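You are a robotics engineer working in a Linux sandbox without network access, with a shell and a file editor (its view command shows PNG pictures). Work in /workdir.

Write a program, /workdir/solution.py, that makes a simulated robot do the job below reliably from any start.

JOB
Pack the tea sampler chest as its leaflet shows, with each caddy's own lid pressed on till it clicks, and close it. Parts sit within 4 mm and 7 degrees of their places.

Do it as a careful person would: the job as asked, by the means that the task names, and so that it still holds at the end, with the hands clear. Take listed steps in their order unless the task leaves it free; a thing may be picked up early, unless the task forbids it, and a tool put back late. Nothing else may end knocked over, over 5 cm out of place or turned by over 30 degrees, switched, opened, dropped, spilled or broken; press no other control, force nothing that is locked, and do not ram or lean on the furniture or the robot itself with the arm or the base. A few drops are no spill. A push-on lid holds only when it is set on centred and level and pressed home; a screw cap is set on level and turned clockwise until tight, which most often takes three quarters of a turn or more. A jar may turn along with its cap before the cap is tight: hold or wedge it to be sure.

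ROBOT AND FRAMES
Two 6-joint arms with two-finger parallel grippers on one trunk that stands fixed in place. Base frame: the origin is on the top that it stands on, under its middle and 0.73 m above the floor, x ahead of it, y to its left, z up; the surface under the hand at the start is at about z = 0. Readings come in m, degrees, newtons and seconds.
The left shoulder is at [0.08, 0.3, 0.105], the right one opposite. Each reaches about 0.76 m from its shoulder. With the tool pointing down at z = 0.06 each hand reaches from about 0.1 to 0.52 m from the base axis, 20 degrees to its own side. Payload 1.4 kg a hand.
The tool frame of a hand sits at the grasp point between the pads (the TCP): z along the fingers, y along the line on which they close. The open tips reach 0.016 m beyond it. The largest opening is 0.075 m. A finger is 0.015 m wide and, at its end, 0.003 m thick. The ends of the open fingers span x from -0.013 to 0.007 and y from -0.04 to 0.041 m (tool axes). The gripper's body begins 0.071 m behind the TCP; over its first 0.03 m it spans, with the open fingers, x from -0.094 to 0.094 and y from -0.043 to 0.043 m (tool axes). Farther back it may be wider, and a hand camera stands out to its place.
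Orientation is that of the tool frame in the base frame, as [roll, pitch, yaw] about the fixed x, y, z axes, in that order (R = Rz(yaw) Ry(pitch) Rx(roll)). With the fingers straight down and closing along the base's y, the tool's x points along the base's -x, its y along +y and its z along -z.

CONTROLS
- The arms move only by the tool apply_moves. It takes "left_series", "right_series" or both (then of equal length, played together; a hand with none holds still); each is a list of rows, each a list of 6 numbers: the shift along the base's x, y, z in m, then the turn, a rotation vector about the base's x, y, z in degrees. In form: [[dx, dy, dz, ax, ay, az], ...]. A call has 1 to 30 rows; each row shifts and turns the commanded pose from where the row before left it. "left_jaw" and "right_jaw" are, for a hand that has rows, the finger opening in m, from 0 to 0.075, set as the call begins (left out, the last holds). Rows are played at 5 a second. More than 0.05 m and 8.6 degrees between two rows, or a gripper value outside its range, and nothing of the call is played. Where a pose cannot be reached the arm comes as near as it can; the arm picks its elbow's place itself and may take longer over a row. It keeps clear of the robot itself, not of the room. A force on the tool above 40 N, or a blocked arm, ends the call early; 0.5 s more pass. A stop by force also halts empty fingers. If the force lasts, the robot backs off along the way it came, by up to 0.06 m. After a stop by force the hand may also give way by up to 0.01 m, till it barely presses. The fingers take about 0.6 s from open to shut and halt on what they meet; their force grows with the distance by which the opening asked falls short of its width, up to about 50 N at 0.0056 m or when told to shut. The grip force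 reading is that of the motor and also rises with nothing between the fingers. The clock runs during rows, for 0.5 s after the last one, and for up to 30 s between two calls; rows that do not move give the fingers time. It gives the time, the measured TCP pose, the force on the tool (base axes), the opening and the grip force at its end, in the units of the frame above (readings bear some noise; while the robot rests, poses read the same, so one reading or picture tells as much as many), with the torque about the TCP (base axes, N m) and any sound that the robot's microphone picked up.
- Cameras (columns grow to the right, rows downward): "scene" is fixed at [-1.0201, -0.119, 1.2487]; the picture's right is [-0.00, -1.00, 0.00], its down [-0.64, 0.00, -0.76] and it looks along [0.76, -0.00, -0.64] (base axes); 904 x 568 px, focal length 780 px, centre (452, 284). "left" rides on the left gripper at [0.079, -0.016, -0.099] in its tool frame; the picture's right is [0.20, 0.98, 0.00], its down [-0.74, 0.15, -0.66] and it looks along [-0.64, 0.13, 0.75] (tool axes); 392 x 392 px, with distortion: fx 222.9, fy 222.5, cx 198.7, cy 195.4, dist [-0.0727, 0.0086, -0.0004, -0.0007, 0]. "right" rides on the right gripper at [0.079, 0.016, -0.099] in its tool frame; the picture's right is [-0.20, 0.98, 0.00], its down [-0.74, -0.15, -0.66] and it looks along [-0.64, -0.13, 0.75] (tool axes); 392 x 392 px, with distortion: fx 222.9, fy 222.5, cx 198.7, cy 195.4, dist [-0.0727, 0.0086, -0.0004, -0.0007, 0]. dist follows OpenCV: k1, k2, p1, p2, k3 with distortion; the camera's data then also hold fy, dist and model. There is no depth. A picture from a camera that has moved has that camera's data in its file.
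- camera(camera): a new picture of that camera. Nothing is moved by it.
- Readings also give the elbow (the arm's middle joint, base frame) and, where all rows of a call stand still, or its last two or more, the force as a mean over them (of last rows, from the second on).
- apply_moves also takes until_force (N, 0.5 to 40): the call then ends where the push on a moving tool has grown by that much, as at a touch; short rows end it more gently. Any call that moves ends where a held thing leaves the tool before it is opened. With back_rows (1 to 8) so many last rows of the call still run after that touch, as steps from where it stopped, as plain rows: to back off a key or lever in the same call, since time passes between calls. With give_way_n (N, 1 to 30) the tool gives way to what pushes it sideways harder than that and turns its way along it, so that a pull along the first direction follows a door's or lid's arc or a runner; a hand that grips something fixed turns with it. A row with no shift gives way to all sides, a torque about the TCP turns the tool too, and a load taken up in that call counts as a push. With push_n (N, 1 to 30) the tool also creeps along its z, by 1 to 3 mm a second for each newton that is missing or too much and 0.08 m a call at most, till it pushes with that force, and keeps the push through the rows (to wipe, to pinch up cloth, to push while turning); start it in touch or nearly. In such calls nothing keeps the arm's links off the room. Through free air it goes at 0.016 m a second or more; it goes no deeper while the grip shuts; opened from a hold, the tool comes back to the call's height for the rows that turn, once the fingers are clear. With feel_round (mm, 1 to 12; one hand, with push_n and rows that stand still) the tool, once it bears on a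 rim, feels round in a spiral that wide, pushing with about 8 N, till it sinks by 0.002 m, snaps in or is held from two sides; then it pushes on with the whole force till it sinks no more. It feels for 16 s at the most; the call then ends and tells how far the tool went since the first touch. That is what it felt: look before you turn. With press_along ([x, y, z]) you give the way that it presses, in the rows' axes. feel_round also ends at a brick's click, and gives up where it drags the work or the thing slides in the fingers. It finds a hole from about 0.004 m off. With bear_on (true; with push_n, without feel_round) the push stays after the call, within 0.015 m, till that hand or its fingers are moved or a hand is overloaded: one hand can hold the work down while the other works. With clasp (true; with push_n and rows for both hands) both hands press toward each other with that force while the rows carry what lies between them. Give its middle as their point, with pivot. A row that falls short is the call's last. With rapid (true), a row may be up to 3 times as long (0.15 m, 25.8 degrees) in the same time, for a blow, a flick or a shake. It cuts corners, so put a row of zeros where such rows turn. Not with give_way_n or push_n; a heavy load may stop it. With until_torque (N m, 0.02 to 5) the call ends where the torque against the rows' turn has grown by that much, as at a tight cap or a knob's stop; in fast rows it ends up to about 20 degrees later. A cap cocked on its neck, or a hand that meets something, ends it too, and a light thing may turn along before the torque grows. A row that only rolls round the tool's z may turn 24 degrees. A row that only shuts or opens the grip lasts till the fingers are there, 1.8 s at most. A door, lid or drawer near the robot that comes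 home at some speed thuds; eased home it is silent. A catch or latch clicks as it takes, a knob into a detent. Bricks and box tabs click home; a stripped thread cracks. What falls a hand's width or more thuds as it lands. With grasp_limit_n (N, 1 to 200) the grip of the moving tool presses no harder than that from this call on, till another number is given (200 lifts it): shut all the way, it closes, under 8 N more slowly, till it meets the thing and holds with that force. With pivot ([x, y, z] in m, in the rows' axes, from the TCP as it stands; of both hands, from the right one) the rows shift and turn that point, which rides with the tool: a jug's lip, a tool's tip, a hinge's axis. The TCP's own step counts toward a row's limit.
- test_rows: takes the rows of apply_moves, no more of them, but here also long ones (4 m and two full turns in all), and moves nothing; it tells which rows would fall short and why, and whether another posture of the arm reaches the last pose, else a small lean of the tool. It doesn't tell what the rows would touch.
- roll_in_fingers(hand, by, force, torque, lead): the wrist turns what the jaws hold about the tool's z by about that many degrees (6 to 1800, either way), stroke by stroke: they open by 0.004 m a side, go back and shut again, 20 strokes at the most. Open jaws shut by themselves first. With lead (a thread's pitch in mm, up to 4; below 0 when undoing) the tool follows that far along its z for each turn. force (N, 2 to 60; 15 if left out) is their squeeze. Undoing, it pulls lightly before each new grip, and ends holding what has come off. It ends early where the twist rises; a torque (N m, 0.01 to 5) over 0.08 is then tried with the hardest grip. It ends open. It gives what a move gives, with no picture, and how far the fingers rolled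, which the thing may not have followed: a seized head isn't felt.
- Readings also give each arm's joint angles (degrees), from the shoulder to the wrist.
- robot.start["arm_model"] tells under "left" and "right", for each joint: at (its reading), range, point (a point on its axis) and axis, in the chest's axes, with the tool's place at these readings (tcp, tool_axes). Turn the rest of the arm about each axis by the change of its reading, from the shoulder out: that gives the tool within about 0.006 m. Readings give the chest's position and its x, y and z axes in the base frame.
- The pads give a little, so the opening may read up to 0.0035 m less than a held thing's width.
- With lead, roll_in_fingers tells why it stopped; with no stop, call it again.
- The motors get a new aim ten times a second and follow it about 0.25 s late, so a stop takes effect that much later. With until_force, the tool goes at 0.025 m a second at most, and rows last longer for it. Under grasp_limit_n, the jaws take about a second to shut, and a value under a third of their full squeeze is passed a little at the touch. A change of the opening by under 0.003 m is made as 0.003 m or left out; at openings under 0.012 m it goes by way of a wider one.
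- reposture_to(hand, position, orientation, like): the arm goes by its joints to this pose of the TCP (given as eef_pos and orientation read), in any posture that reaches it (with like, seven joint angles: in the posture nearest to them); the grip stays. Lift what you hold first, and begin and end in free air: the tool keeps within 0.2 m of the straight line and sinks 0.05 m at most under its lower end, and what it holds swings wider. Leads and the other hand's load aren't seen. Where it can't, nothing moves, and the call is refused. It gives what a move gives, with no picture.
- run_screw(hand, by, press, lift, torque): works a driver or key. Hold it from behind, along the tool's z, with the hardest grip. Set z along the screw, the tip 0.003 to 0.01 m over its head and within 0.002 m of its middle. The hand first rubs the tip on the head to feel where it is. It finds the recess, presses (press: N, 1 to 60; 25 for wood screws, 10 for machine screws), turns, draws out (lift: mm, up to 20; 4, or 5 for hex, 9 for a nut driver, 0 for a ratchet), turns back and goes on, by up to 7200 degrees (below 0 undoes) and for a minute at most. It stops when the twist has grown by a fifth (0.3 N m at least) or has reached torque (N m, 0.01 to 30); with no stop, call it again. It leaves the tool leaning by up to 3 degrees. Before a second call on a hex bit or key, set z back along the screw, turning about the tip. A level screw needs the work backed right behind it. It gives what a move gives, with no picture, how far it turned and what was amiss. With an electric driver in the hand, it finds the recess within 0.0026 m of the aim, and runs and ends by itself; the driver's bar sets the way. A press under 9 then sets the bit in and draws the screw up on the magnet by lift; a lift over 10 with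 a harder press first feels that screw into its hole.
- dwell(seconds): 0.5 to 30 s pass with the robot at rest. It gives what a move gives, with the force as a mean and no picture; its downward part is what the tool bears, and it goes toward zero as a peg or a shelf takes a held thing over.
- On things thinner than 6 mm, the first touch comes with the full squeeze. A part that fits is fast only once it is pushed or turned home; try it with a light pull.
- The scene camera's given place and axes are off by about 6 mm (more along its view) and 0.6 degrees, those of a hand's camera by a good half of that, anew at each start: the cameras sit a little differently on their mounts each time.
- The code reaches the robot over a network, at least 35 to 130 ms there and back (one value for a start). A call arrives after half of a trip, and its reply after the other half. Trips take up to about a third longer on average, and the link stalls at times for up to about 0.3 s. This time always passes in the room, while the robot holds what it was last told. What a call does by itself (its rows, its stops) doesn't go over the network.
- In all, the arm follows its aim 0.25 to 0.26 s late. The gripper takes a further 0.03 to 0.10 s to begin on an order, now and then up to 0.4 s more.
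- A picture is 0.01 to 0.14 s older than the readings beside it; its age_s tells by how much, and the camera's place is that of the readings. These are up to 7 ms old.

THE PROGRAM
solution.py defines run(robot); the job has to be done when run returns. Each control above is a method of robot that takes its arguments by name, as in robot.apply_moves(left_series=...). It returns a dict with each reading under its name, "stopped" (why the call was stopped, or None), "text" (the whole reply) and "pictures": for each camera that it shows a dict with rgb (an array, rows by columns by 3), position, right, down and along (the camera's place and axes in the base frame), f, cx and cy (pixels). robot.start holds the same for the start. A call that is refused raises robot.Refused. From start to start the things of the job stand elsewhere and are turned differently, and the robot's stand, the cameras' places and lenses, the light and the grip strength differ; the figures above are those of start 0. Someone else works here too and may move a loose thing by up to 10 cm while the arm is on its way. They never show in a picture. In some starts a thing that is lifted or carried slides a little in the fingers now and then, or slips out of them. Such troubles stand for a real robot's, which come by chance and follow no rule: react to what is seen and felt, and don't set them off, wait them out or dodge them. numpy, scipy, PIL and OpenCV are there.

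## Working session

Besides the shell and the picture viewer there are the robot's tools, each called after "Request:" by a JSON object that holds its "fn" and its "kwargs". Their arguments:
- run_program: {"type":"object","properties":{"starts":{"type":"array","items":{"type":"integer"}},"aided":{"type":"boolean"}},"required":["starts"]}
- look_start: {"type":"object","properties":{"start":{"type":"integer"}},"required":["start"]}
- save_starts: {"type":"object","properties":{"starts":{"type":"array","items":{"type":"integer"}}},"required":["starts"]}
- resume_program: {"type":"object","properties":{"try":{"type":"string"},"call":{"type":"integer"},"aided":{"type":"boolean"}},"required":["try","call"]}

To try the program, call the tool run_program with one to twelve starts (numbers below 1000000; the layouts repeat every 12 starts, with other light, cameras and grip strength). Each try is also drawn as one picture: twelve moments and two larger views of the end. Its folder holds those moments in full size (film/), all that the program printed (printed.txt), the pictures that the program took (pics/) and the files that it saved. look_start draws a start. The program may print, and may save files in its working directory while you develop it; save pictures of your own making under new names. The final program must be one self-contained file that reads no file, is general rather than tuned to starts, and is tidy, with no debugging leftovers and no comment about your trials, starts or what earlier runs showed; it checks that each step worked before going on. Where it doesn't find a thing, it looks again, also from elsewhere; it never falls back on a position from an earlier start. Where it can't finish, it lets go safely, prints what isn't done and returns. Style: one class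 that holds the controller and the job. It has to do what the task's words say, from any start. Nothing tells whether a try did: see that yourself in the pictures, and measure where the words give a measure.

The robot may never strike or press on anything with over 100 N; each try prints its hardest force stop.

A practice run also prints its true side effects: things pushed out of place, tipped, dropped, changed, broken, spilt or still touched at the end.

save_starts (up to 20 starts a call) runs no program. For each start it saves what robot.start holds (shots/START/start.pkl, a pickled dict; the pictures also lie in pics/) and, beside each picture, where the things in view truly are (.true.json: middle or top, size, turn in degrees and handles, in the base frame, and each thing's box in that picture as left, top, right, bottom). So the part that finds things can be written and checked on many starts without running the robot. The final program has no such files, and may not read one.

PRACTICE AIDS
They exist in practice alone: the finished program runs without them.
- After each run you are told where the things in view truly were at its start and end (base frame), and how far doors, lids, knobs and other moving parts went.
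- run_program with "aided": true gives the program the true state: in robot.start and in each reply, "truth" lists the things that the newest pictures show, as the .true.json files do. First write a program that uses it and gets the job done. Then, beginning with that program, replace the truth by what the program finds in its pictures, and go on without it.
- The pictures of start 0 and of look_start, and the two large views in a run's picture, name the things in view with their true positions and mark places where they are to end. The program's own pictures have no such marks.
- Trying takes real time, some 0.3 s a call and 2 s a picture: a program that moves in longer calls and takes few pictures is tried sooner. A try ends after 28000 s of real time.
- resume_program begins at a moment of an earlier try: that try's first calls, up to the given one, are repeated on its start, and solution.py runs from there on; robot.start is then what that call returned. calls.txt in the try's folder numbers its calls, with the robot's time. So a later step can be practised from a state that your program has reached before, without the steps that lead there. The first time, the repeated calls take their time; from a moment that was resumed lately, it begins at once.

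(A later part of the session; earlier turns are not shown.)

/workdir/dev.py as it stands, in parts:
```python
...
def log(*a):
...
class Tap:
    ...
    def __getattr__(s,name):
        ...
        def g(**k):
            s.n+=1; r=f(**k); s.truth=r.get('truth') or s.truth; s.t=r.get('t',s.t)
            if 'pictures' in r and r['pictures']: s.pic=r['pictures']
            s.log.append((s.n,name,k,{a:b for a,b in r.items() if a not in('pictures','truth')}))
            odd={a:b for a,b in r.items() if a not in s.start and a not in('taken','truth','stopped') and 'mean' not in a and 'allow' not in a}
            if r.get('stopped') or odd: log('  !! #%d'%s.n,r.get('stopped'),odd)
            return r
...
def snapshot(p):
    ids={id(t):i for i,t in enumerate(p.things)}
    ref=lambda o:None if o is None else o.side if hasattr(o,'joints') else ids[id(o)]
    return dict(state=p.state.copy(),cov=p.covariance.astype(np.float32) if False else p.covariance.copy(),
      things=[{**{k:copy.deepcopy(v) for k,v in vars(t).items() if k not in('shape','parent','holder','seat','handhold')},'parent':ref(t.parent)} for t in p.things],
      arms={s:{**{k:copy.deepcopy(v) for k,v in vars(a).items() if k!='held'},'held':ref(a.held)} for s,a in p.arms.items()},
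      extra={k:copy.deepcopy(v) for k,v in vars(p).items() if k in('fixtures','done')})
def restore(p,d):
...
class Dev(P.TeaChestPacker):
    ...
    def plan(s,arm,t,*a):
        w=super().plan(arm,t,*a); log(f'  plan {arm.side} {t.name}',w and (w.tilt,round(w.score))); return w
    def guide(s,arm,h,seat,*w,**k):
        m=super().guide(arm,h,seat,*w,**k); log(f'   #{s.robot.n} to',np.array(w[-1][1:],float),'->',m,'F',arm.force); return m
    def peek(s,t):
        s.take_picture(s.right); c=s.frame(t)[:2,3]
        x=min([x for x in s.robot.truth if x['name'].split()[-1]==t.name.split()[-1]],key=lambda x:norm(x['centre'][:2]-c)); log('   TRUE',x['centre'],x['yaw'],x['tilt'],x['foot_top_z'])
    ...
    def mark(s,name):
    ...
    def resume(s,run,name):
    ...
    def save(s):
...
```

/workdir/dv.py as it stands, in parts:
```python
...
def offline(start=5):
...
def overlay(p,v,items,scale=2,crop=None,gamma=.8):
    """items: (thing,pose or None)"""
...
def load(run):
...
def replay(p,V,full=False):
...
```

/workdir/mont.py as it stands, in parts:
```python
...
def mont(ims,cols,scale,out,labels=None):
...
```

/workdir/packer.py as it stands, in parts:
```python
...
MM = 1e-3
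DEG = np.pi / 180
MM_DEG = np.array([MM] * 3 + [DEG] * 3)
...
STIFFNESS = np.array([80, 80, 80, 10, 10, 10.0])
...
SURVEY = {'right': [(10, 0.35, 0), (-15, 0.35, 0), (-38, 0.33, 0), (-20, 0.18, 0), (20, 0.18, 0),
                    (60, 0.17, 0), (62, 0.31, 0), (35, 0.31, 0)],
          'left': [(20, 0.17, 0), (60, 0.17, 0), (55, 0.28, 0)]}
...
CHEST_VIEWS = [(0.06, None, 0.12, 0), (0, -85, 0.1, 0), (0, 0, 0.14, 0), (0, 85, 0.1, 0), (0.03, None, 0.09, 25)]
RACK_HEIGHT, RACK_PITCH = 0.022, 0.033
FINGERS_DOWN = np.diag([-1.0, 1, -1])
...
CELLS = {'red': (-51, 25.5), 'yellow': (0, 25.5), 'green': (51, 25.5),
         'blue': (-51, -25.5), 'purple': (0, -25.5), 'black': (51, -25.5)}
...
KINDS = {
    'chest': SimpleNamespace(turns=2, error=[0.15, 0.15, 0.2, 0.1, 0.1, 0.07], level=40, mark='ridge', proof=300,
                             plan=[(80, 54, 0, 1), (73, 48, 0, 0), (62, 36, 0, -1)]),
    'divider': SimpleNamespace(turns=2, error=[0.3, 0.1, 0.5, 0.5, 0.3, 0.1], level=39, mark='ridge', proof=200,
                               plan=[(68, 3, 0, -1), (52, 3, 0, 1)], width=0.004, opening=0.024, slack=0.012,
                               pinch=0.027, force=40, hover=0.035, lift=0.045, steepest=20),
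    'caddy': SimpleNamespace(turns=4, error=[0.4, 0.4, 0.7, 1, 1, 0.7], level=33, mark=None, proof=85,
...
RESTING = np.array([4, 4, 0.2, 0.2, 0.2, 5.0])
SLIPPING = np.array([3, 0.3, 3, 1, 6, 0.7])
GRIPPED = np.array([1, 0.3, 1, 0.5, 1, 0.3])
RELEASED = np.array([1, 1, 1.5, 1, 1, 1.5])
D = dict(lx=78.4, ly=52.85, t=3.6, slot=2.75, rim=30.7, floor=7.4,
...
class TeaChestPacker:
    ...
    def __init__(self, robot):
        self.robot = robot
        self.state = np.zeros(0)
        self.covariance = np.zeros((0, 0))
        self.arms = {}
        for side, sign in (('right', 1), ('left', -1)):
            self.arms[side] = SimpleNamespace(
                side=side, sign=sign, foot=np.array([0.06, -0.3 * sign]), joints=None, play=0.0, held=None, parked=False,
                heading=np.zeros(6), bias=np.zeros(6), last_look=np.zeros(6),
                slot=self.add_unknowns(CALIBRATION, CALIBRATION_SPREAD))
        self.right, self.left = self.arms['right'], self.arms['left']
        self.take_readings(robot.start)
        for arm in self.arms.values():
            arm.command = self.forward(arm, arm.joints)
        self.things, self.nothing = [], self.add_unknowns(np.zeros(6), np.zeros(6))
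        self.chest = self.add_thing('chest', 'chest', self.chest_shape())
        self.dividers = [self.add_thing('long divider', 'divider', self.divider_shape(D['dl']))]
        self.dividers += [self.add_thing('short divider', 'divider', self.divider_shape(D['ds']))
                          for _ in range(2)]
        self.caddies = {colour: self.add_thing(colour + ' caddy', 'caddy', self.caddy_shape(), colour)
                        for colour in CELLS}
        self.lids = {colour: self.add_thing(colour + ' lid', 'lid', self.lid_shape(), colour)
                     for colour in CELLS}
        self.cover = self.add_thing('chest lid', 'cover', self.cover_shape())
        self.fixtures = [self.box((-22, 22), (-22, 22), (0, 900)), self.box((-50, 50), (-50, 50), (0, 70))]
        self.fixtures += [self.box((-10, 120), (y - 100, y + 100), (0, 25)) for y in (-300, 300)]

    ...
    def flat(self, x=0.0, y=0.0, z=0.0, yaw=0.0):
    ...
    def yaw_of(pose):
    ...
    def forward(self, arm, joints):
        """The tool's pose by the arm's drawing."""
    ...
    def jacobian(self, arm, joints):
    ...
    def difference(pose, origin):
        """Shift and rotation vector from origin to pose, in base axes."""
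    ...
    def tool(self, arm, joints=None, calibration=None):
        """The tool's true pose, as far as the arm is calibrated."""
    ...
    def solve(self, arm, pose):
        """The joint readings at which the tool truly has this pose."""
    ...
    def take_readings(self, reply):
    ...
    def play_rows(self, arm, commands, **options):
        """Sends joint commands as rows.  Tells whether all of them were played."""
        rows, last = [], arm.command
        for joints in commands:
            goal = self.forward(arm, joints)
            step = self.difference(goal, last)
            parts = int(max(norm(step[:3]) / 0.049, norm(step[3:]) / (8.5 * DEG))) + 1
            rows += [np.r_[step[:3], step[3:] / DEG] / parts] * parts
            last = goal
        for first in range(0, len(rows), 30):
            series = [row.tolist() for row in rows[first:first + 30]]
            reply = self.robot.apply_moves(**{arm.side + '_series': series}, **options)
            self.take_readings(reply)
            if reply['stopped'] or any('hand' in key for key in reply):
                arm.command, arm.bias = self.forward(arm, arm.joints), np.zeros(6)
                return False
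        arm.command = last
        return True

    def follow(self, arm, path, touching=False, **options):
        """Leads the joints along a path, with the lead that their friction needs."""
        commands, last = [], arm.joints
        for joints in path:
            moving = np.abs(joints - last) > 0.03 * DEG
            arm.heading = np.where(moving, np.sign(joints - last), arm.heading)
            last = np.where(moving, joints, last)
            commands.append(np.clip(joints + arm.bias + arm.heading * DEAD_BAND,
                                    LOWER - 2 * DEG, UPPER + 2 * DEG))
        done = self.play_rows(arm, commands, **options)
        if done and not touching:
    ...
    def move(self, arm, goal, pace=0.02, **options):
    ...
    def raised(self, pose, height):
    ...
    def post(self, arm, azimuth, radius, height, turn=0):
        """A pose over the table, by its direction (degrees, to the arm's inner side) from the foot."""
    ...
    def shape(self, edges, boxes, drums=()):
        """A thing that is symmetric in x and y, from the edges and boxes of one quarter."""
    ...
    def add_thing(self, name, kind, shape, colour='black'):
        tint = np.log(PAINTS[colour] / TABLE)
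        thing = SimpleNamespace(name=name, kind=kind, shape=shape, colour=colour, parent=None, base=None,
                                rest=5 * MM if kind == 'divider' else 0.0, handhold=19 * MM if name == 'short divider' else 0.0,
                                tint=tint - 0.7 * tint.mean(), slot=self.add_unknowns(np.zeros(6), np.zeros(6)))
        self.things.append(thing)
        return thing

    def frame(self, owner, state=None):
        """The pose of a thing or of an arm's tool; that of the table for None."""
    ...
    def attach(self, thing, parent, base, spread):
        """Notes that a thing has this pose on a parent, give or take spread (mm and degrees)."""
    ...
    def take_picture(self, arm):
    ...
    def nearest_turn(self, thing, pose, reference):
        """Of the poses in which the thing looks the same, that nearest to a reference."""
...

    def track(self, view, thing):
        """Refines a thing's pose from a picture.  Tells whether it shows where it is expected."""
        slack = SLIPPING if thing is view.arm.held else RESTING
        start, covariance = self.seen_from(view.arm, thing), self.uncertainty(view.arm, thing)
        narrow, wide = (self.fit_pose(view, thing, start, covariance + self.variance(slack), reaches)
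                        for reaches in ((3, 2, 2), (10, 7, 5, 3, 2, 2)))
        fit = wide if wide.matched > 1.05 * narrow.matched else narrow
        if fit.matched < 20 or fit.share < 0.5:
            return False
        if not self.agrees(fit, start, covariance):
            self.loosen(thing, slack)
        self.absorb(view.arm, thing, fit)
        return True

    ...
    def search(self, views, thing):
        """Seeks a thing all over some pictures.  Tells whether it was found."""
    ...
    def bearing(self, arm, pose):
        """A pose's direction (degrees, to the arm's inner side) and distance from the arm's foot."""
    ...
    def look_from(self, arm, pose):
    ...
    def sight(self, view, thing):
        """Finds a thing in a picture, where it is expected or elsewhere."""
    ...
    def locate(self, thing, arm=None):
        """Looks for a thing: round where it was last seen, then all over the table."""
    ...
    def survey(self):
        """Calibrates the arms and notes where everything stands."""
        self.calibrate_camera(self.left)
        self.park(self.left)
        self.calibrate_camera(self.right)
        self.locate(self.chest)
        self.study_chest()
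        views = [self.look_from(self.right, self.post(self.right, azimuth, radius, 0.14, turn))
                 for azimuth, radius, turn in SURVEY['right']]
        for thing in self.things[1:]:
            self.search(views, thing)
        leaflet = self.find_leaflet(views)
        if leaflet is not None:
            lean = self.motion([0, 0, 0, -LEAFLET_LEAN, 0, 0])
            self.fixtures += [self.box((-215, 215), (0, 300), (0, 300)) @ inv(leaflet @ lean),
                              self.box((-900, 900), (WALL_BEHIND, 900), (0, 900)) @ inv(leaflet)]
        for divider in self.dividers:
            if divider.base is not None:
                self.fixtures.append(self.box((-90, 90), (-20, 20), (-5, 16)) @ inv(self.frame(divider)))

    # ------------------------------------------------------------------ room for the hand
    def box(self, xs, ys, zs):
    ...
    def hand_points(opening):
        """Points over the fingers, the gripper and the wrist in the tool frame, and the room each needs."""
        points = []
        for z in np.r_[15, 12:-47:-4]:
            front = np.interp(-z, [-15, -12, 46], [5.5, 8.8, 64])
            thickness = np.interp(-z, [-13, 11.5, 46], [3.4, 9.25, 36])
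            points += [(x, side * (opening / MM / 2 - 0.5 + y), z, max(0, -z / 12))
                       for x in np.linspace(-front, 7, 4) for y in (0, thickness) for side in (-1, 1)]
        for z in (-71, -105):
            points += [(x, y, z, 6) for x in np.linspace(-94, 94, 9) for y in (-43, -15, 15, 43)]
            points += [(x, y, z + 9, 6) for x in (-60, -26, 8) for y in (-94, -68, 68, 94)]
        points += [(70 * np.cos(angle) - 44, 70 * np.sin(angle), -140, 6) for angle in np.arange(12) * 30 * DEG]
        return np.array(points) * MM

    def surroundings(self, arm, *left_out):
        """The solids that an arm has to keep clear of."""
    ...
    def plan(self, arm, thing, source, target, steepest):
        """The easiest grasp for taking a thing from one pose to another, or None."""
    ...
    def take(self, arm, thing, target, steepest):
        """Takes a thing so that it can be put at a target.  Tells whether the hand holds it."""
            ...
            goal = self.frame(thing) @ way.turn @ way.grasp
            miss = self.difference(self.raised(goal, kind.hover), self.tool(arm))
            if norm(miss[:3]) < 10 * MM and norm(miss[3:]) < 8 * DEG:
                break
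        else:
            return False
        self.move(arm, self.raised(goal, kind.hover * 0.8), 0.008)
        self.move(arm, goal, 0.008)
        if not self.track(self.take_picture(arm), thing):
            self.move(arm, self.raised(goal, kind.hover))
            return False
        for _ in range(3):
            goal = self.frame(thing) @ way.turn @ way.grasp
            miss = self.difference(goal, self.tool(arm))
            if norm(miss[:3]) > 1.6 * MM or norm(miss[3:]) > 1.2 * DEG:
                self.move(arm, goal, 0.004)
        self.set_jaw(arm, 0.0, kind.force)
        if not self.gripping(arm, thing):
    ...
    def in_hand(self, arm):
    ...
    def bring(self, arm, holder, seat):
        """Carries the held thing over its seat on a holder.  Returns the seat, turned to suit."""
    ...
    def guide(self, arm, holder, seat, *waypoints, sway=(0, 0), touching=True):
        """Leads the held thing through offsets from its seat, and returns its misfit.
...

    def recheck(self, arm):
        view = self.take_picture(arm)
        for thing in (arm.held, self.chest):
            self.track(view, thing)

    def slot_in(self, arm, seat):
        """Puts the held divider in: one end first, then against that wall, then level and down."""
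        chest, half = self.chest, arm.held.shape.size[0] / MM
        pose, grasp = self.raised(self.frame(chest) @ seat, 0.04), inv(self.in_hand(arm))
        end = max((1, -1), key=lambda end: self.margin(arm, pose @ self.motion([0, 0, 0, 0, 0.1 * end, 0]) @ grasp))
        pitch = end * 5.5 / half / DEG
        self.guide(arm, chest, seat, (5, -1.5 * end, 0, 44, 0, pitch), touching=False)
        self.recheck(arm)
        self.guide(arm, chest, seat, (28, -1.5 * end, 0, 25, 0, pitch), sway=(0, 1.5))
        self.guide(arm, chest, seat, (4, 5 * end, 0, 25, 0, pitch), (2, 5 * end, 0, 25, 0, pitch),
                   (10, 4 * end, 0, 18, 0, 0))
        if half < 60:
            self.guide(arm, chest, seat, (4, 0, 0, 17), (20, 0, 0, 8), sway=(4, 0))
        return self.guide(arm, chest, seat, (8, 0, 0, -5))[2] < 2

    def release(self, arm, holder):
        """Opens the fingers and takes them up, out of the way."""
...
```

```bash
cd /workdir && cut -c1-130 runs/011_start14/dev.txt
```

```text
== took0 call 44 t 0 real 0
   v0 track long divider True n82 s0.98 e564 [ 0.5 -0.2 -3.3  0.2 -1.9  0.2]
   v0 track chest True n414 s0.93 e1984 [-0.1  0.3  0.2  0.1 -0.  -0. ]
== brought0 call 47 t 103 real 23
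   #48 to [ 1.5  0.  44.   0.  -4. ] -> [ 3.5  2.  44.3  0.1 -4.  -0.3] F [ 0.5 -0.2  0.1]
   v1 track long divider True n81 s0.95 e548 [-0.1 -0.  -0.7  0.1  0.3 -0. ]
   v1 track chest True n419 s0.85 e1927 [ 0.4 -0.1  0.2 -0.  -0.1 -0. ]
   #50 to [ 1.5  0.  25.   0.  -4. ] -> [ 3.4 -1.7 23.6 -0.2 -4.4  0.1] F [ 1.4  0.3 -0.6]
   #51 to [-4.  0. 18.  0.  0.] -> [-2.7 -0.8 17.  -0.4 -0.5  0.3] F [-2.8 -0.3 -0.7]
   #52 to [ 0.  0. -5.] -> [-1.7 -1.3 -1.8 -0.6 -0.1  0.7] F [0.1 0.2 4.1]
   #54 jaw 16 -> 16.2 0.1
   v2 track chest True n400 s0.93 e2076 [-3.1 -1.5  0.2 -0.1  0.1  0.4]
   v2 track long divider True n82 s1.00 e461 [ 2.2  0.4  0.5 -0.2 -0.  -0.6]
== put0 call 56 t 122 real 62
  plan right short divider (5, 32)
   v3 track short divider True n79 s0.66 e318 [ 0.2 -0.5 -0.1 -0.  -0.  -0.4]
   v4 track short divider True n53 s0.51 e31 [ 0.1 -0.1 -0.4  0.1 -0.1 -0. ]
   #63 jaw 0 -> 3.3 35.8
== took1 call 64 t 139 real 86
   v5 track short divider True n76 s1.00 e576 [ 0.6 -0.2 -0.4  0.1 -0.8  0.1]
   v5 track chest True n366 s0.84 e1737 [ 0.4  0.7 -0.  -0.  -0.2  0. ]
== brought1 call 66 t 144 real 100
   #67 to [ 1.5  0.  44.   0.  -6.1] -> [ 1.3  0.2 43.9 -0.3 -5.9  0.4] F [ 1.2  1.4 -0.2]
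   v6 track short divider True n76 s1.00 e576 [-0.1 -0.  -0.3  0.   0.2 -0. ]
   v6 track chest True n365 s0.85 e1802 [ 0.4 -0.1  0.4  0.  -0.   0. ]
   #69 to [ 1.5  0.  25.   0.  -6.1] -> [ 1.   0.1 23.5  0.2 -5.9  0.2] F [-1.7 -0.3 -1.3]
   #70 to [-4.  0. 18.  0.  0.] -> [-1.2  0.4 18.5  0.2 -0.9 -0.2] F [-1.2 -0.8 -1.4]
   #71 to [0. 0. 8.] -> [-0.4  0.2  8.  -0.  -0.3 -0.1] F [-0.7  0.2  0.2]
   #72 to [ 0.  0. -5.] -> [-0.5  0.3 -1.9  0.  -0.   0. ] F [1.1 0.  6.4]
   #74 jaw 16 -> 16.2 0.0
   v7 track chest True n348 s0.79 e1687 [-0.3 -0.3  0.1 -0.  -0.  -0.1]
   v7 track short divider True n87 s1.00 e497 [ 0.8 -0.   1.4  0.5 -1.   0.2]
== put1 call 76 t 168 real 150
  plan right short divider (5, 33)
   v8 track short divider True n85 s0.71 e391 [ 0.4 -0.9 -0.1  0.  -0.1 -0.2]
   v9 track short divider False n37 s0.28 e-269 [ 0.  0.  0.  0. -0.  0.]
```

```bash
cd /workdir && cat > ov.py <<'E'
# ov.py run scale crop(y0,y1,x0,x1) idx:thingindex,...
from dv import *
import sys
run=sys.argv[1]; sc=float(sys.argv[2]); y0,y1,x0,x1=[int(int(a)*sc) for a in sys.argv[3].split(',')]
V=load(run); p=offline(0); ims=[]; labs=[]
for a in sys.argv[4:]:
    i,_,ts=a.partition(':'); v=replay(p,V[int(i)],True); its=[]
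    for t in ts.split(','):
        if t:
            th=p.things[int(t.rstrip('t'))]
            if t.endswith('t'): p.track(v,th)
            its.append((th,None))
    ims.append(overlay(p,v,its,sc)[y0:y1,x0:x1]); labs.append(a)
mont(ims,max(1,min(len(ims),1500//(x1-x0))),1,'v/a.png',labs)
E
python ov.py 011_start14 2 0,240,100,280 8:3t 9 9:3 4:2t
```

```text
(no output)
```

View /workdir/v/a.png

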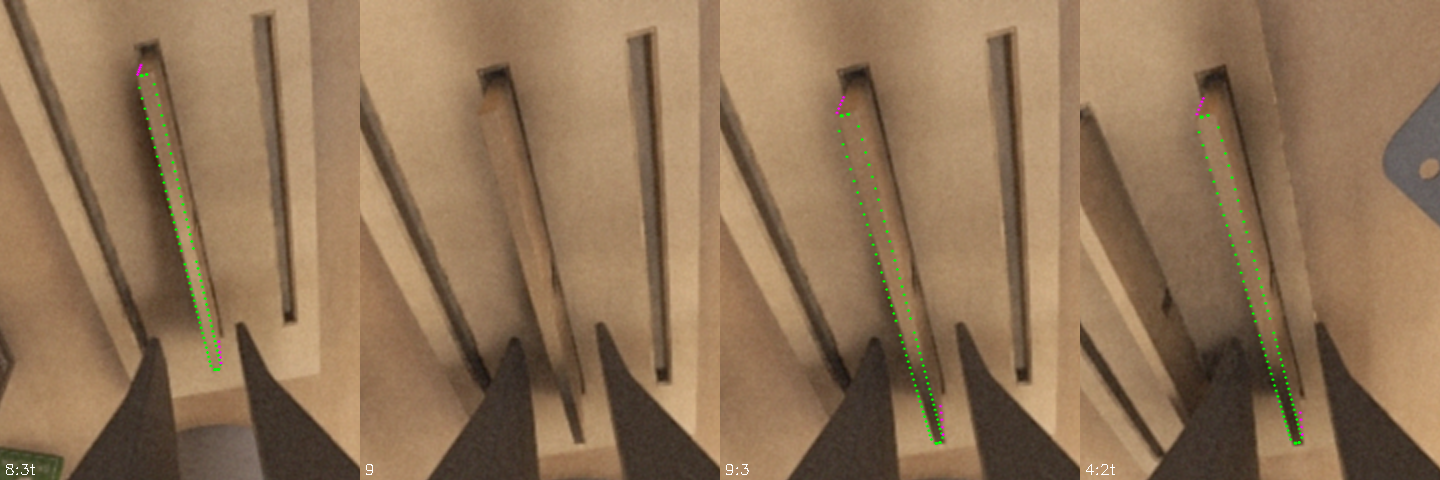

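```bash
cd /workdir && python - <<'E'
s=open('packer.py').read()
s=s.replace("""        if not self.track(self.take_picture(arm), thing):
            self.move(arm, self.raised(goal, kind.hover))""","""        if thing.kind != 'divider' and not self.track(self.take_picture(arm), thing):
            self.move(arm, self.raised(goal, kind.hover))""")
s=s.replace("""    def recheck(self, arm):
        view = self.take_picture(arm)
        for thing in (arm.held, self.chest):
            self.track(view, thing)
""","""    def recheck(self, arm, *things):
        view = self.take_picture(arm)
        for thing in (arm.held, self.chest, *things):
            self.track(view, thing)
""")
s=s.replace("    def slot_in(self, arm, seat):","    def slot_in(self, arm, chest, seat):").replace("chest, half = self.chest, arm.held.shape.size[0] / MM","half = arm.held.shape.size[0] / MM")
s=s.replace("    def release(self, arm, holder):",'''    def stand_in(self, arm, chest, seat):
        """Lowers the held caddy into its cell."""
        self.guide(arm, chest, seat, (7, 0, 0, 40), touching=False)
        self.recheck(arm)
        if self.guide(arm, chest, seat, (22, 0, 0, 24), sway=(1, 1))[2] > 29:
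            return False
        return self.guide(arm, chest, seat, (10, 0, 0, -2))[2] < 3

    def push(self, arm, pose, force):
        """Presses down at a pose.  The joints are led past it as far as they will give, so that the tool stays upright."""
        joints = self.solve(arm, pose)
        give = -force * self.jacobian(arm, joints)[2] / STIFFNESS
        self.follow(arm, [joints + give * share for share in (0.2, 0.4, 0.6, 0.8, 0.9, 1, 1)], touching=True)

    def press_on(self, arm, caddy, seat):
        """Sets the held lid on its caddy and presses it till it clicks."""
        self.guide(arm, caddy, seat, (5, 0, 0, 13), touching=False)
        self.recheck(arm, caddy)
        self.guide(arm, caddy, seat, (12, 0, 0, -1))
        pose = self.frame(caddy) @ seat @ inv(self.in_hand(arm))
        for force in (8, 15, 22, 30):
            self.push(arm, pose, force)
        self.guide(arm, caddy, seat, (4, 0, 0, -2))
        return True

    def close_over(self, arm, chest, seat):
        """Slides the held chest lid over the liner."""
        self.guide(arm, chest, seat, (10, 0, 0, 15), touching=False)
        self.recheck(arm)
        self.guide(arm, chest, seat, (28, 0, 0, 2), sway=(2, 2))
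        return self.guide(arm, chest, seat, (8, 0, 0, -6))[2] < 2

    def release(self, arm, holder):''')
s+='''
    # ------------------------------------------------------------------ the job

    def relay(self, thing, target):
        """Moves a thing to a free spot from which the right hand can take it to a target."""
        kind, source, ways = KINDS[thing.kind], self.frame(thing), []
        solids, outline = self.surroundings(self.right, thing), np.c_[thing.shape.edges[::5, :3], np.zeros(len(thing.shape.edges[::5]))]
        for azimuth in np.arange(-40, 75, 8) * DEG:
            for radius in (0.26, 0.3, 0.34, 0.38, 0.42):
                place = self.right.foot + radius * np.array([np.cos(azimuth), np.sin(azimuth)])
                spot, distance = self.flat(*place, 0, azimuth - 20 * DEG), norm(place - source[:2, 3])
                room = self.room(spot, outline, solids)
                onward = distance < 0.3 and room > 0.015 and self.plan(self.right, thing, spot, target, kind.steepest)
                for arm in self.arms.values() if onward else ():
                    way = self.plan(arm, thing, source, spot, 45)
                    if way:
                        ways.append((way.score + onward.score + 200 * min(room, 0.04) - 30 * distance, arm, spot))
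        if not ways:
            raise RuntimeError(f'the {thing.name} is out of reach')
        _, arm, spot = max(ways, key=lambda way: way[0])
        if self.take(arm, thing, spot, 45):
            self.guide(arm, None, self.bring(arm, None, spot), (14, 0, 0, -4))
            self.release(arm, None)
            self.sight(self.take_picture(arm), thing)

    def seated(self, thing, holder, seat):
        """Looks whether a thing that was just let go sits in its place."""
        view = self.take_picture(self.right)
        self.track(view, self.chest)
        if not self.track(view, thing):
            return False
        misfit = self.misfit(thing, holder, seat)
        return norm(misfit[:3]) < 3.5 * MM and norm(misfit[3:]) < 5 * DEG

    def install(self, thing, holder, seat, method):
        """Takes a thing and puts it in its seat by a method."""
        arm, steepest = self.right, KINDS[thing.kind].steepest
        for _ in range(4):
            target = self.frame(holder) @ seat
            if not arm.held:
                if not self.plan(arm, thing, self.frame(thing), target, steepest):
                    self.relay(thing, target)
                    continue
                if not self.take(arm, thing, target, steepest):
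                    continue
                self.mark('took ' + thing.name)
            if method(arm, holder, self.bring(arm, holder, seat)):
                self.release(arm, holder)
                if self.seated(thing, holder, seat):
                    return
                raise RuntimeError(f'the {thing.name} is not seated')
            self.move(arm, self.raised(self.tool(arm), KINDS[thing.kind].lift * 0.6))
        raise RuntimeError(f'the {thing.name} does not go into its place')

    def steps(self):
        """The leaflet's steps, as (thing, holder, seat, method)."""
        chest, floor = self.chest, 6 * MM
        yield self.dividers[0], chest, self.flat(z=floor), self.slot_in
        for divider, x in zip(self.dividers[1:], (25.5, -25.5)):
            yield divider, chest, self.flat(x * MM, 0, floor, np.pi / 2), self.slot_in
        for colour in self.order:
            yield self.caddies[colour], chest, self.flat(*np.multiply(CELLS[colour], MM), floor), self.stand_in
        for colour in CELLS:
            yield self.lids[colour], self.caddies[colour], self.flat(z=46.5 * MM), self.press_on
        yield self.cover, chest, self.flat(z=30.7 * MM), self.close_over

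    def pack(self):
        if not self.done:
            self.survey()
            self.order = sorted(CELLS, key=lambda colour: self.bearing(self.right, self.frame(self.caddies[colour]))[1])
            self.done = 1
            self.mark('surveyed')
        for number, step in enumerate(self.steps(), 1):
            if number >= self.done:
                self.install(*step)
                self.done += 1
                self.mark(f'done {number}')
        self.move(self.right, self.raised(self.tool(self.right), 0.02))
'''
s=s.replace("""        for thing in self.things[1:]:
            self.search(views, thing)
        leaflet""","""        missing = [thing for thing in self.things[1:] if not self.search(views, thing)]
        leaflet""")
s=s.replace("""        for divider in self.dividers:
            if divider.base is not None:
                self.fixtures.append(self.box((-90, 90), (-20, 20), (-5, 16)) @ inv(self.frame(divider)))
""","""        if any(thing.kind == 'caddy' for thing in missing):
            views = [self.look_from(self.left, self.post(self.left, azimuth, radius, 0.14, turn))
                     for azimuth, radius, turn in SURVEY['left']]
            missing = [thing for thing in missing if not self.search(views, thing)]
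        for thing in missing:
            self.locate(thing)
        for divider in self.dividers:
            self.fixtures.append(self.box((-90, 90), (-20, 20), (-5, 16)) @ inv(self.frame(divider)))
""")
s=s.replace("        self.robot = robot\n","        self.robot, self.done = robot, 0\n")
open('packer.py','w').write(s)
d=open('dev.py').read()
d=d.replace("('fixtures','done')","('fixtures','done','order')")
d=d.replace("    def peek(","""    def push(s,arm,pose,f):
        super().push(arm,pose,f); log(f'   #{s.robot.n} push {f} ->',s.difference(s.tool(arm),pose)/MM_DEG,'F',arm.force)
    def relay(s,t,*a):
        s.quiet=True; log('  relay',t.name)
        try: super().relay(t,*a)
        finally: s.quiet=False
    def peek(""")
d=d.replace("w=super().plan(arm,t,*a); log(","w=super().plan(arm,t,*a); getattr(s,'quiet',0) or log(")
d+='''
def main(robot,run=None,mark=None,patch=None):
    p=Dev(robot)
    try:
        if robot.start['t']>0: p.resume(run,mark)
        if patch: patch(p)
        p.pack(); print('DONE')
    except RuntimeError as e: print('FAILED',e); log('FAILED',e)
    finally: p.save()
'''
open('dev.py','w').write(d)
E
cat > solution.py <<'E'
import sys; sys.path.insert(0,'/workdir')
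from dev import *
def run(robot): main(robot)
E
```

```text
(no output)
```

Request:
{"fn": "run_program", "kwargs": {"starts": [14,15], "aided": true}}

```text
start 14: the program ran to its end; ended at 213 s after 94 calls; force stops 0; side effects: none; picture: runs/012_start14/film.png
truly, at the start (base frame, m): sampler chest middle [0.345, -0.195, 0.02], turned -52.0 degrees; long divider middle [0.145, -0.108, 0.022], turned -41.0 degrees; short divider middle [0.102, -0.158, 0.022], turned -41.0 degrees; short divider middle [0.124, -0.133, 0.022], turned -41.0 degrees; small red caddy middle [0.249, 0.012, 0.028], turned -47.0 degrees; small yellow caddy middle [0.242, -0.088, 0.028], turned -44.0 degrees; small green caddy middle [0.102, 0.07, 0.028], turned -69.0 degrees; small blue caddy middle [0.196, 0.062, 0.028], turned -54.0 degrees; small purple caddy middle [0.349, -0.026, 0.028], turned -67.0 degrees; small black caddy middle [0.175, -0.02, 0.028], turned -50.0 degrees; glazed chest lid middle [0.621, -0.347, 0.033], turned -57.0 degrees; red caddy lid middle [0.429, -0.553, 0.007], turned -20.0 degrees; yellow caddy lid middle [0.531, -0.471, 0.007], turned -46.0 degrees; green caddy lid middle [0.257, -0.411, 0.007], turned -22.0 degrees; blue caddy lid middle [0.491, -0.405, 0.007], turned -17.0 degrees; purple caddy lid middle [0.355, -0.45, 0.007], turned -28.0 degrees
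truly, at the end (base frame, m): sampler chest middle [0.344, -0.193, 0.02], turned -52.0 degrees; long divider middle [0.344, -0.193, 0.023], turned 128.0 degrees; short divider middle [0.152, -0.136, 0.016], turned -69.0 degrees; short divider middle [0.36, -0.213, 0.023], turned -142.0 degrees; small red caddy middle [0.249, 0.012, 0.028], turned -47.0 degrees; small yellow caddy middle [0.242, -0.088, 0.028], turned -44.0 degrees; small green caddy middle [0.102, 0.07, 0.028], turned -69.0 degrees; small blue caddy middle [0.196, 0.062, 0.028], turned -54.0 degrees; small purple caddy middle [0.349, -0.026, 0.028], turned -67.0 degrees; small black caddy middle [0.175, -0.02, 0.028], turned -50.0 degrees; glazed chest lid middle [0.621, -0.347, 0.033], turned -57.0 degrees; red caddy lid middle [0.429, -0.553, 0.007], turned -20.0 degrees; yellow caddy lid middle [0.531, -0.471, 0.007], turned -46.0 degrees; green caddy lid middle [0.257, -0.411, 0.007], turned -22.0 degrees; blue caddy lid middle [0.491, -0.405, 0.007], turned -17.0 degrees; purple caddy lid middle [0.355, -0.45, 0.007], turned -28.0 degrees
FAILED the short divider is not seated

start 15: the program ran to its end; ended at 203 s after 94 calls; force stops 0; side effects: none; picture: runs/012_start15/film.png
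truly, at the start (base frame, m): sampler chest middle [0.312, -0.278, 0.02], turned -34.0 degrees; long divider middle [0.153, -0.137, 0.022], turned -51.0 degrees; short divider middle [0.102, -0.179, 0.022], turned -51.0 degrees; short divider middle [0.127, -0.158, 0.022], turned -51.0 degrees; small red caddy middle [0.251, 0.024, 0.028], turned -50.0 degrees; small yellow caddy middle [0.283, -0.102, 0.028], turned -56.0 degrees; small green caddy middle [0.187, 0.094, 0.028], turned -25.0 degrees; small blue caddy middle [0.132, -0.012, 0.028], turned -26.0 degrees; small purple caddy middle [0.329, -0.041, 0.028], turned -64.0 degrees; small black caddy middle [0.209, -0.062, 0.028], turned -47.0 degrees; glazed chest lid middle [0.61, -0.311, 0.033], turned -38.0 degrees; red caddy lid middle [0.353, -0.554, 0.007], turned -38.0 degrees; yellow caddy lid middle [0.55, -0.501, 0.007], turned -69.0 degrees; green caddy lid middle [0.253, -0.416, 0.007], turned -64.0 degrees; blue caddy lid middle [0.489, -0.416, 0.007], turned -46.0 degrees; purple caddy lid middle [0.448, -0.463, 0.007], turned -69.0 degrees
truly, at the end (base frame, m): sampler chest middle [0.31, -0.277, 0.02], turned -35.0 degrees; long divider middle [0.31, -0.277, 0.023], turned 145.0 degrees; short divider middle [0.331, -0.292, 0.023], turned -125.0 degrees; short divider middle [0.289, -0.263, 0.023], turned -125.0 degrees; small red caddy middle [0.251, 0.024, 0.028], turned -50.0 degrees; small yellow caddy middle [0.283, -0.102, 0.028], turned -56.0 degrees; small blue caddy middle [0.132, -0.012, 0.028], turned -26.0 degrees; small purple caddy middle [0.329, -0.041, 0.028], turned -64.0 degrees; small black caddy middle [0.209, -0.062, 0.028], turned -47.0 degrees; glazed chest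 lid middle [0.61, -0.311, 0.033], turned -38.0 degrees; red caddy lid middle [0.353, -0.554, 0.007], turned -38.0 degrees; yellow caddy lid middle [0.55, -0.501, 0.007], turned -69.0 degrees; green caddy lid middle [0.253, -0.416, 0.007], turned -64.0 degrees; blue caddy lid middle [0.489, -0.416, 0.007], turned -46.0 degrees; purple caddy lid middle [0.448, -0.463, 0.007], turned -69.0 degrees; black caddy lid middle [0.401, -0.399, 0.007], turned -66.0 degrees
FAILED the short divider is not seated
```

```bash
cd /workdir && for s in 14 15; do sed -n '/done 2/,$p' runs/012_start$s/dev.txt | cut -c1-170; done; python - <<'E'
import pickle
V=pickle.load(open('runs/012_start14/views.pkl','rb'))
print([(t['centre'],t['yaw'],t['tilt'],t['foot_top_z']) for v in V[-4:] for t in v['truth'] if t['name']=='short divider' and t['centre'][0]<.3])
L=pickle.load(open('runs/012_start14/log.pkl','rb'))
for n,name,k,r in L[-18:]:
    if name!='camera': print(n,r['t'],len(k['right_series']),r['right_eef_pos'],r['right_finger_gap'],r['right_finger_force'])
E
```

```text
== done 2 call 74 t 168 real 300
  plan right short divider (5, 33)
  plan right short divider (5, 33)
   v26 track short divider True n52 s0.45 e-42 [ 0.1 -0.3 -0.   0.  -0.1 -0.3]
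   #79 jaw 0 -> 3.3 36.7
== took short divider call 80 t 182 real 319
  !! #81 stopped in row 9 (right hand): the held thing left the tool; the commanded pose is now the measured one {'heard': 'thud', 'stopped in row 9 (right hand)': 'the h
   v27 track short divider False n16 s0.11 e-436 [ 0. -0.  0. -0. -0. -0.]
   v27 track chest True n95 s0.69 e329 [ 1.5  0.5  0.5  0.1 -0.5 -0.1]
   v28 track short divider False n15 s0.16 e-424 [ 0. -0.  0. -0.  0. -0.]
   v28 track chest True n371 s0.91 e1765 [-0.1 -0.6 -0.3 -0.1  0.1 -0.1]
   #85 to [ 1.5  0.  44.   0.  -6.1] -> [ 1.5  0.1 43.5 -0.1 -6.2  0.4] F [ 0.8 -0.1 -0.2]
   v29 track short divider False n22 s0.20 e-324 [ 0.  0.  0. -0.  0. -0.]
   v29 track chest True n367 s0.93 e1955 [-0.2 -0.2  0.3  0.   0.1 -0.1]
   #87 to [ 1.5  0.  25.   0.  -6.1] -> [ 1.4 -0.1 23.4 -0.  -5.8  0.1] F [-2.9 -1.8 -0.8]
   #88 to [-4.  0. 18.  0.  0.] -> [-4.  -0.5 18.6 -0.   0.  -0.4] F [-3.1 -1.8 -0.7]
   #89 to [0. 0. 8.] -> [-2.   0.1  8.5 -0.  -0.1 -0.4] F [-0.3 -1.1  0. ]
   #90 to [ 0.  0. -5.] -> [-0.2 -0.6 -4.6 -0.1  0.2  0.2] F [-0.2 -0.5  1.4]
   #92 jaw 16 -> 15.8 0.1
   v30 track chest True n345 s0.92 e1836 [ 0.3 -0.1  0.1 -0.  -0.  -0. ]
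   v30 track short divider False n9 s0.18 e-232 [-0.  0.  0.  0.  0.  0.]
FAILED the short divider is not seated
== done 2 call 76 t 163 real 293
  plan right short divider (5, 32)
  plan right short divider (5, 32)
   v26 track short divider True n50 s0.52 e58 [-0.1 -0.6 -0.1  0.  -0.   0.1]
   #81 jaw 0 -> 3.2 34.1
== took short divider call 82 t 175 real 310
   v27 track short divider True n68 s0.42 e425 [ 0.8 -0.1 -0.8  0.1 -0.5  0.1]
   v27 track chest True n309 s0.73 e1333 [ 0.2 -0.2  0.  -0.  -0.  -0.1]
   #85 to [ 1.5  0.  44.   0.  -6.1] -> [ 2.4  0.  44.7 -0.3 -6.1  0.2] F [1.6 1.4 0.8]
   v28 track short divider True n71 s0.66 e503 [ 0.  -0.1 -0.5  0.1  0.1 -0. ]
   v28 track chest True n337 s0.95 e1869 [-0.1  0.2  0.2  0.  -0.  -0. ]
   #87 to [ 1.5  0.  25.   0.  -6.1] -> [ 1.6  0.1 23.7  0.2 -5.9 -0. ] F [-0.7 -1.  -1. ]
   #88 to [-4.  0. 18.  0.  0.] -> [-2.5 -0.3 16.6  0.5 -0.4  0.1] F [-0.7 -1.3  0. ]
   #89 to [0. 0. 8.] -> [-0.8 -0.2  8.3  0.2 -0.2 -0. ] F [-1.1 -0.8 -0.9]
   #90 to [ 0.  0. -5.] -> [-0.7 -0.1 -2.5  0.2 -0.  -0.1] F [-1.  -0.7  6.2]
   #92 jaw 16 -> 16.2 0.1
   v29 track chest True n306 s0.85 e1686 [-0.1 -0.3  0.2 -0.  -0.  -0.1]
   v29 track short divider True n75 s1.00 e467 [ 0.3  0.  -1.1  0.2  0.2  0.1]
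FAILED the short divider is not seated
[([0.152, -0.136, 0.016], -69.0, 90, [0.014, 0.018]), ([0.152, -0.136, 0.016], -69.0, 90, [0.014, 0.018]), ([0.152, -0.136, 0.016], -69.0, 90, [0.014, 0.018]), ([0.152, -0.136, 0.016], -69.0, 90, [0.014, 0.018])]
77 175.9 2 [0.0936, -0.15, 0.0672] 0.0244 0.1
78 177.5 5 [0.0924, -0.1493, 0.0391] 0.0244 0.1
79 179.9 3 [0.0927, -0.1493, 0.0382] 0.0033 36.7
80 181.9 7 [0.0933, -0.1484, 0.0841] 0.0033 36.2
81 184.4 24 [0.1583, -0.1197, 0.1329] 0.0 44.7
83 188.3 15 [0.3443, -0.1638, 0.0833] 0.0 44.4
85 190.2 5 [0.3427, -0.1646, 0.0828] 0.0 44.0
87 197.1 28 [0.3426, -0.1648, 0.0631] 0.0 44.1
88 200.9 16 [0.3406, -0.1651, 0.0572] 0.0 44.3
89 206.4 24 [0.3417, -0.1635, 0.0472] 0.0 44.5
90 208.6 8 [0.3436, -0.1627, 0.0341] 0.0 44.1
91 209.7 2 [0.3435, -0.1628, 0.0341] 0.0 44.6
92 211.1 3 [0.3431, -0.1634, 0.0335] 0.0158 0.1
93 212.9 6 [0.3435, -0.1631, 0.069] 0.0158 0.1
```

```bash
cd /workdir && ls runs/012_start14/film; python - <<'E'
import cv2,glob
from mont import mont
F=sorted(glob.glob('runs/012_start14/film/*')); print(cv2.imread(F[0]).shape, cv2.imread(F[-1]).shape)
import pickle
L=pickle.load(open('runs/012_start14/log.pkl','rb')); print([r for n,_,k,r in L if n==81][0]['text'][:600])
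E
```

```text
00_0s.png
01_12s.png
02_28s.png
03_42s.png
04_86s.png
05_100s.png
06_118s.png
07_137s.png
08_153s.png
09_175s.png
10_197s.png
11_213s.png
(400, 640, 3) (400, 640, 3)
t: 184.4
left_eef_pos: [0.198, 0.2886, 0.1237]
left_orientation: [179.9, -0.7, 175.0]
left_ft_force: [0.6, -0.3, 0.3]
left_torque: [0.01, -0.01, 0.0]
left_finger_gap: 0.0706
left_finger_force: 0.0
left_joint angles: [5.0, -19.2, 0.0, 120.9, 79.0, 90.1, 0.0]
left_elbow: [-0.0068, 0.3059, 0.354]
right_eef_pos: [0.1583, -0.1197, 0.1329]
right_orientation: [-179.7, 3.5, -75.3]
right_ft_force: [-1.8, -1.7, -1.5]
right_torque: [0.01, 0.02, 0.0]
right_finger_gap: 0.0
right_finger_force: 44.7
right_joint angles: [67.4, -9.9, 0.0, 111.3, 75.6, 88.2, -37.3]
right_elbow: [0.0499, -0.3232, 0.3651]
right j
```

View /workdir/runs/012_start14/film.png

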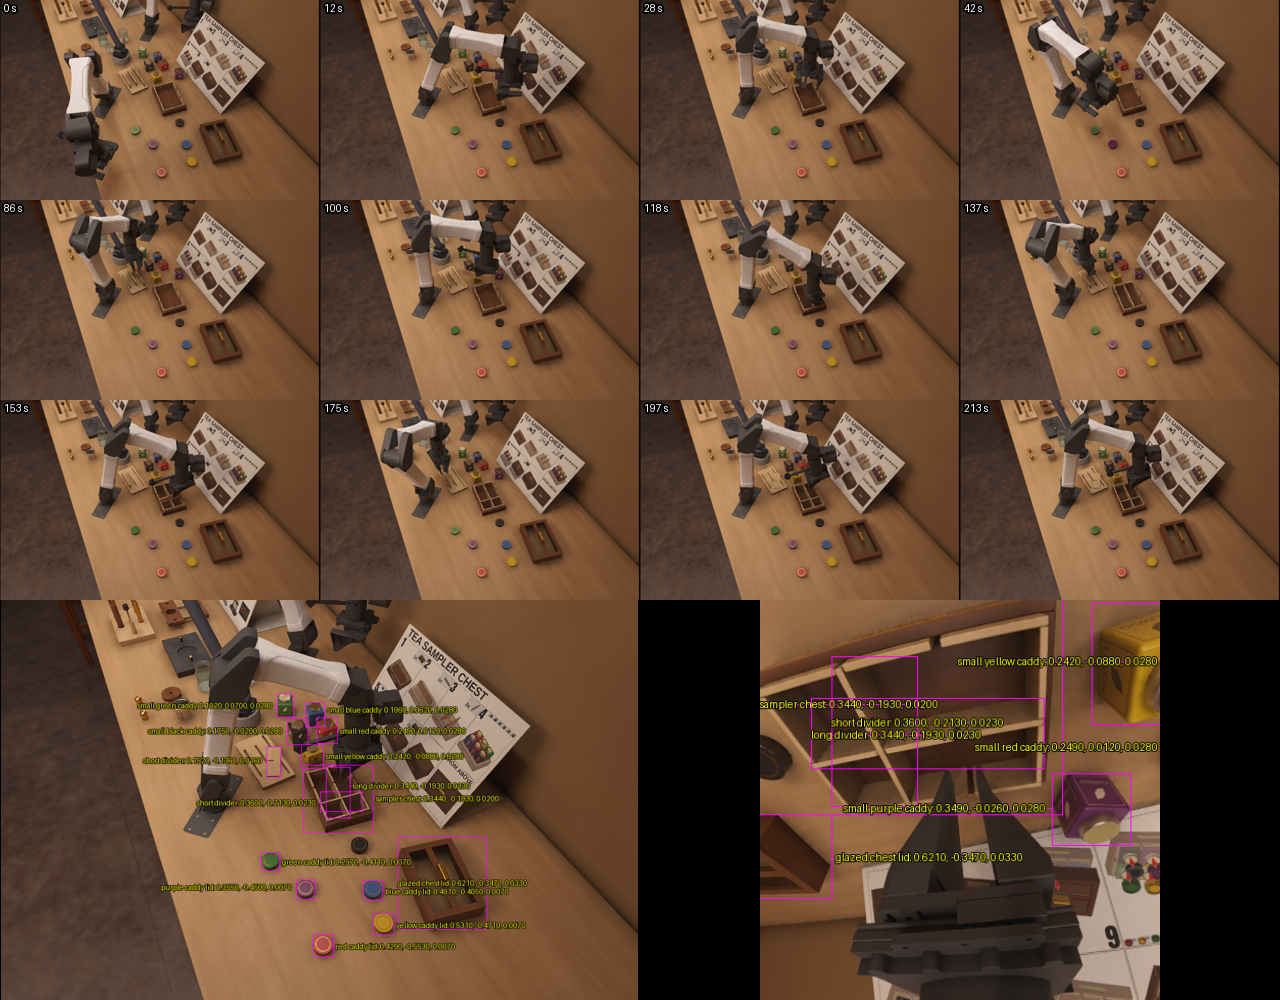

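```bash
cd /workdir && python - <<'E'
s=open('packer.py').read()
old=s[s.index("        for z in (-71, -105):"):s.index("        points += [(70 * np.cos(angle)")]
s=s.replace(old,"""        points += [(x, y, z, 6) for x in np.linspace(-94, 10, 6) for y in (-46, -15, 15, 46) for z in (-71, -105)]
        points += [(x, y, z, 4) for x, z in ((95, -85), (79, -99), (110, -103)) for y in (-38, -13, 13, 38)]
""")
s=s.replace("RACK_HEIGHT, RACK_PITCH = 0.022,","RACK_HEIGHT, RACK_PITCH = 0.014,").replace("(-20, 20), (-5, 16))","(-20, 20), (-5, 9))")
s=s.replace("pinch=0.027,","pinch=0.022,").replace("handhold=19 * MM","handhold=17 * MM").replace("force=40, hover=0.035, lift=0.045","force=40, hover=0.04, lift=0.045")
s=s.replace("""            self.take_readings(reply)
            if reply['stopped'] or any('hand' in key for key in reply):
                arm.command, arm.bias = self.forward(arm, arm.joints), np.zeros(6)
                return False
        arm.command = last
        return True
""","""            self.take_readings(reply)
            if reply['stopped'] or any('hand' in key for key in reply):
                arm.command, arm.bias = self.forward(arm, arm.joints), np.zeros(6)
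                self.check_grip(arm)
                return False
        arm.command = last
        self.check_grip(arm)
        return True

    def check_grip(self, arm):
        \"\"\"Raises LookupError if what the hand should hold is gone.\"\"\"
        thing = arm.held
        if thing and arm.gap < 0.45 * KINDS[thing.kind].width:
            pose, arm.held = self.frame(thing), None
            self.attach(thing, None, self.flat(*pose[:2, 3], 0, self.yaw_of(pose)), RESTING)
            raise LookupError(f'the {thing.name} slipped out of the fingers')
""")
s=s.replace("""    def track(self, view, thing):
        \"\"\"Refines a thing's pose from a picture.  Tells whether it shows where it is expected.\"\"\"
        slack = SLIPPING if thing is view.arm.held else RESTING
""","""    def track(self, view, thing):
        \"\"\"Refines a thing's pose from a picture.  Tells whether it shows where it is expected.\"\"\"
        slack = SLIPPING if thing is view.arm.held else RESTING if thing.parent is None else SEATED
""")
s=s.replace("RELEASED = np.array([1, 1, 1.5, 1, 1, 1.5])","SEATED = np.array([1.5, 1.5, 3, 3, 3, 2.0])\nRELEASED = np.array([0.8, 0.8, 0.3, 0.4, 0.4, 1])")
s=s.replace("""    def release(self, arm, holder):
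        \"\"\"Opens the fingers and takes them up, out of the way.\"\"\"
        thing = arm.held
        kind = KINDS[thing.kind]
        self.attach(thing, holder, inv(self.frame(holder)) @ self.frame(thing), RELEASED)
""","""    def release(self, arm, holder, seat):
        \"\"\"Leaves the held thing in its seat, and takes the fingers up, out of the way.\"\"\"
        thing = arm.held
        kind = KINDS[thing.kind]
        self.attach(thing, holder, self.nearest_turn(thing, seat, inv(self.frame(holder)) @ self.frame(thing)), RELEASED)
""")
s=s.replace("self.release(arm, None)","self.release(arm, None, spot)").replace("self.release(arm, holder)\n","self.release(arm, holder, seat)\n")
open('packer.py','w').write(s)
d=open('dev.py').read()
d=d.replace("except RuntimeError as e:","except (RuntimeError,LookupError) as e:")
d=d.replace("if r.get('stopped') or odd: log('  !! #%d'%s.n,r.get('stopped'),odd)","if r.get('stopped') or odd: log('  !! #%d t%.1f'%(s.n,s.t),str(r.get('stopped'))[:70],str({a:b for a,b in odd.items() if not a.startswith('stopped')})[:200])")
open('dev.py','w').write(d)
E
cat > solution.py <<'E'
import sys; sys.path.insert(0,'/workdir')
from dev import *
def run(robot): main(robot,'012_start15','done 2')
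E
```

```text
(no output)
```

Request:
{"fn": "resume_program", "kwargs": {"try": "012_start15", "call": 76, "aided": true}}

```text
start 15: the program ran to its end; ended at 385 s after 119 calls; force stops 0; side effects: chest purple is still touched; picture: runs/013_start15/film.png
truly, at the start (base frame, m): sampler chest middle [0.312, -0.278, 0.02], turned -34.0 degrees; long divider middle [0.153, -0.137, 0.022], turned -51.0 degrees; short divider middle [0.102, -0.179, 0.022], turned -51.0 degrees; short divider middle [0.127, -0.158, 0.022], turned -51.0 degrees; small red caddy middle [0.251, 0.024, 0.028], turned -50.0 degrees; small yellow caddy middle [0.283, -0.102, 0.028], turned -56.0 degrees; small green caddy middle [0.187, 0.094, 0.028], turned -25.0 degrees; small blue caddy middle [0.132, -0.012, 0.028], turned -26.0 degrees; small purple caddy middle [0.329, -0.041, 0.028], turned -64.0 degrees; small black caddy middle [0.209, -0.062, 0.028], turned -47.0 degrees; glazed chest lid middle [0.61, -0.311, 0.033], turned -38.0 degrees; red caddy lid middle [0.353, -0.554, 0.007], turned -38.0 degrees; yellow caddy lid middle [0.55, -0.501, 0.007], turned -69.0 degrees; green caddy lid middle [0.253, -0.416, 0.007], turned -64.0 degrees; blue caddy lid middle [0.489, -0.416, 0.007], turned -46.0 degrees; purple caddy lid middle [0.448, -0.463, 0.007], turned -69.0 degrees
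truly, at the end (base frame, m): sampler chest middle [0.308, -0.278, 0.02], turned -35.0 degrees; long divider middle [0.308, -0.278, 0.023], turned 145.0 degrees; short divider middle [0.329, -0.293, 0.023], turned -126.0 degrees; short divider middle [0.287, -0.263, 0.023], turned -125.0 degrees; small red caddy middle [0.251, 0.024, 0.028], turned -50.0 degrees; small yellow caddy middle [0.324, -0.256, 0.034], turned -126.0 degrees; small green caddy middle [0.187, 0.094, 0.028], turned -25.0 degrees; small blue caddy middle [0.251, -0.269, 0.034], turned -37.0 degrees; small purple caddy middle [0.294, -0.298, 0.075], turned 145.0 degrees; small black caddy middle [0.335, -0.326, 0.034], turned -125.0 degrees; glazed chest lid middle [0.61, -0.311, 0.033], turned -38.0 degrees; red caddy lid middle [0.353, -0.554, 0.007], turned -38.0 degrees; yellow caddy lid middle [0.55, -0.501, 0.007], turned -69.0 degrees; green caddy lid middle [0.253, -0.416, 0.007], turned -64.0 degrees; blue caddy lid middle [0.489, -0.416, 0.007], turned -46.0 degrees; purple caddy lid middle [0.448, -0.463, 0.007], turned -69.0 degrees
FAILED the purple caddy does not go into its place
```

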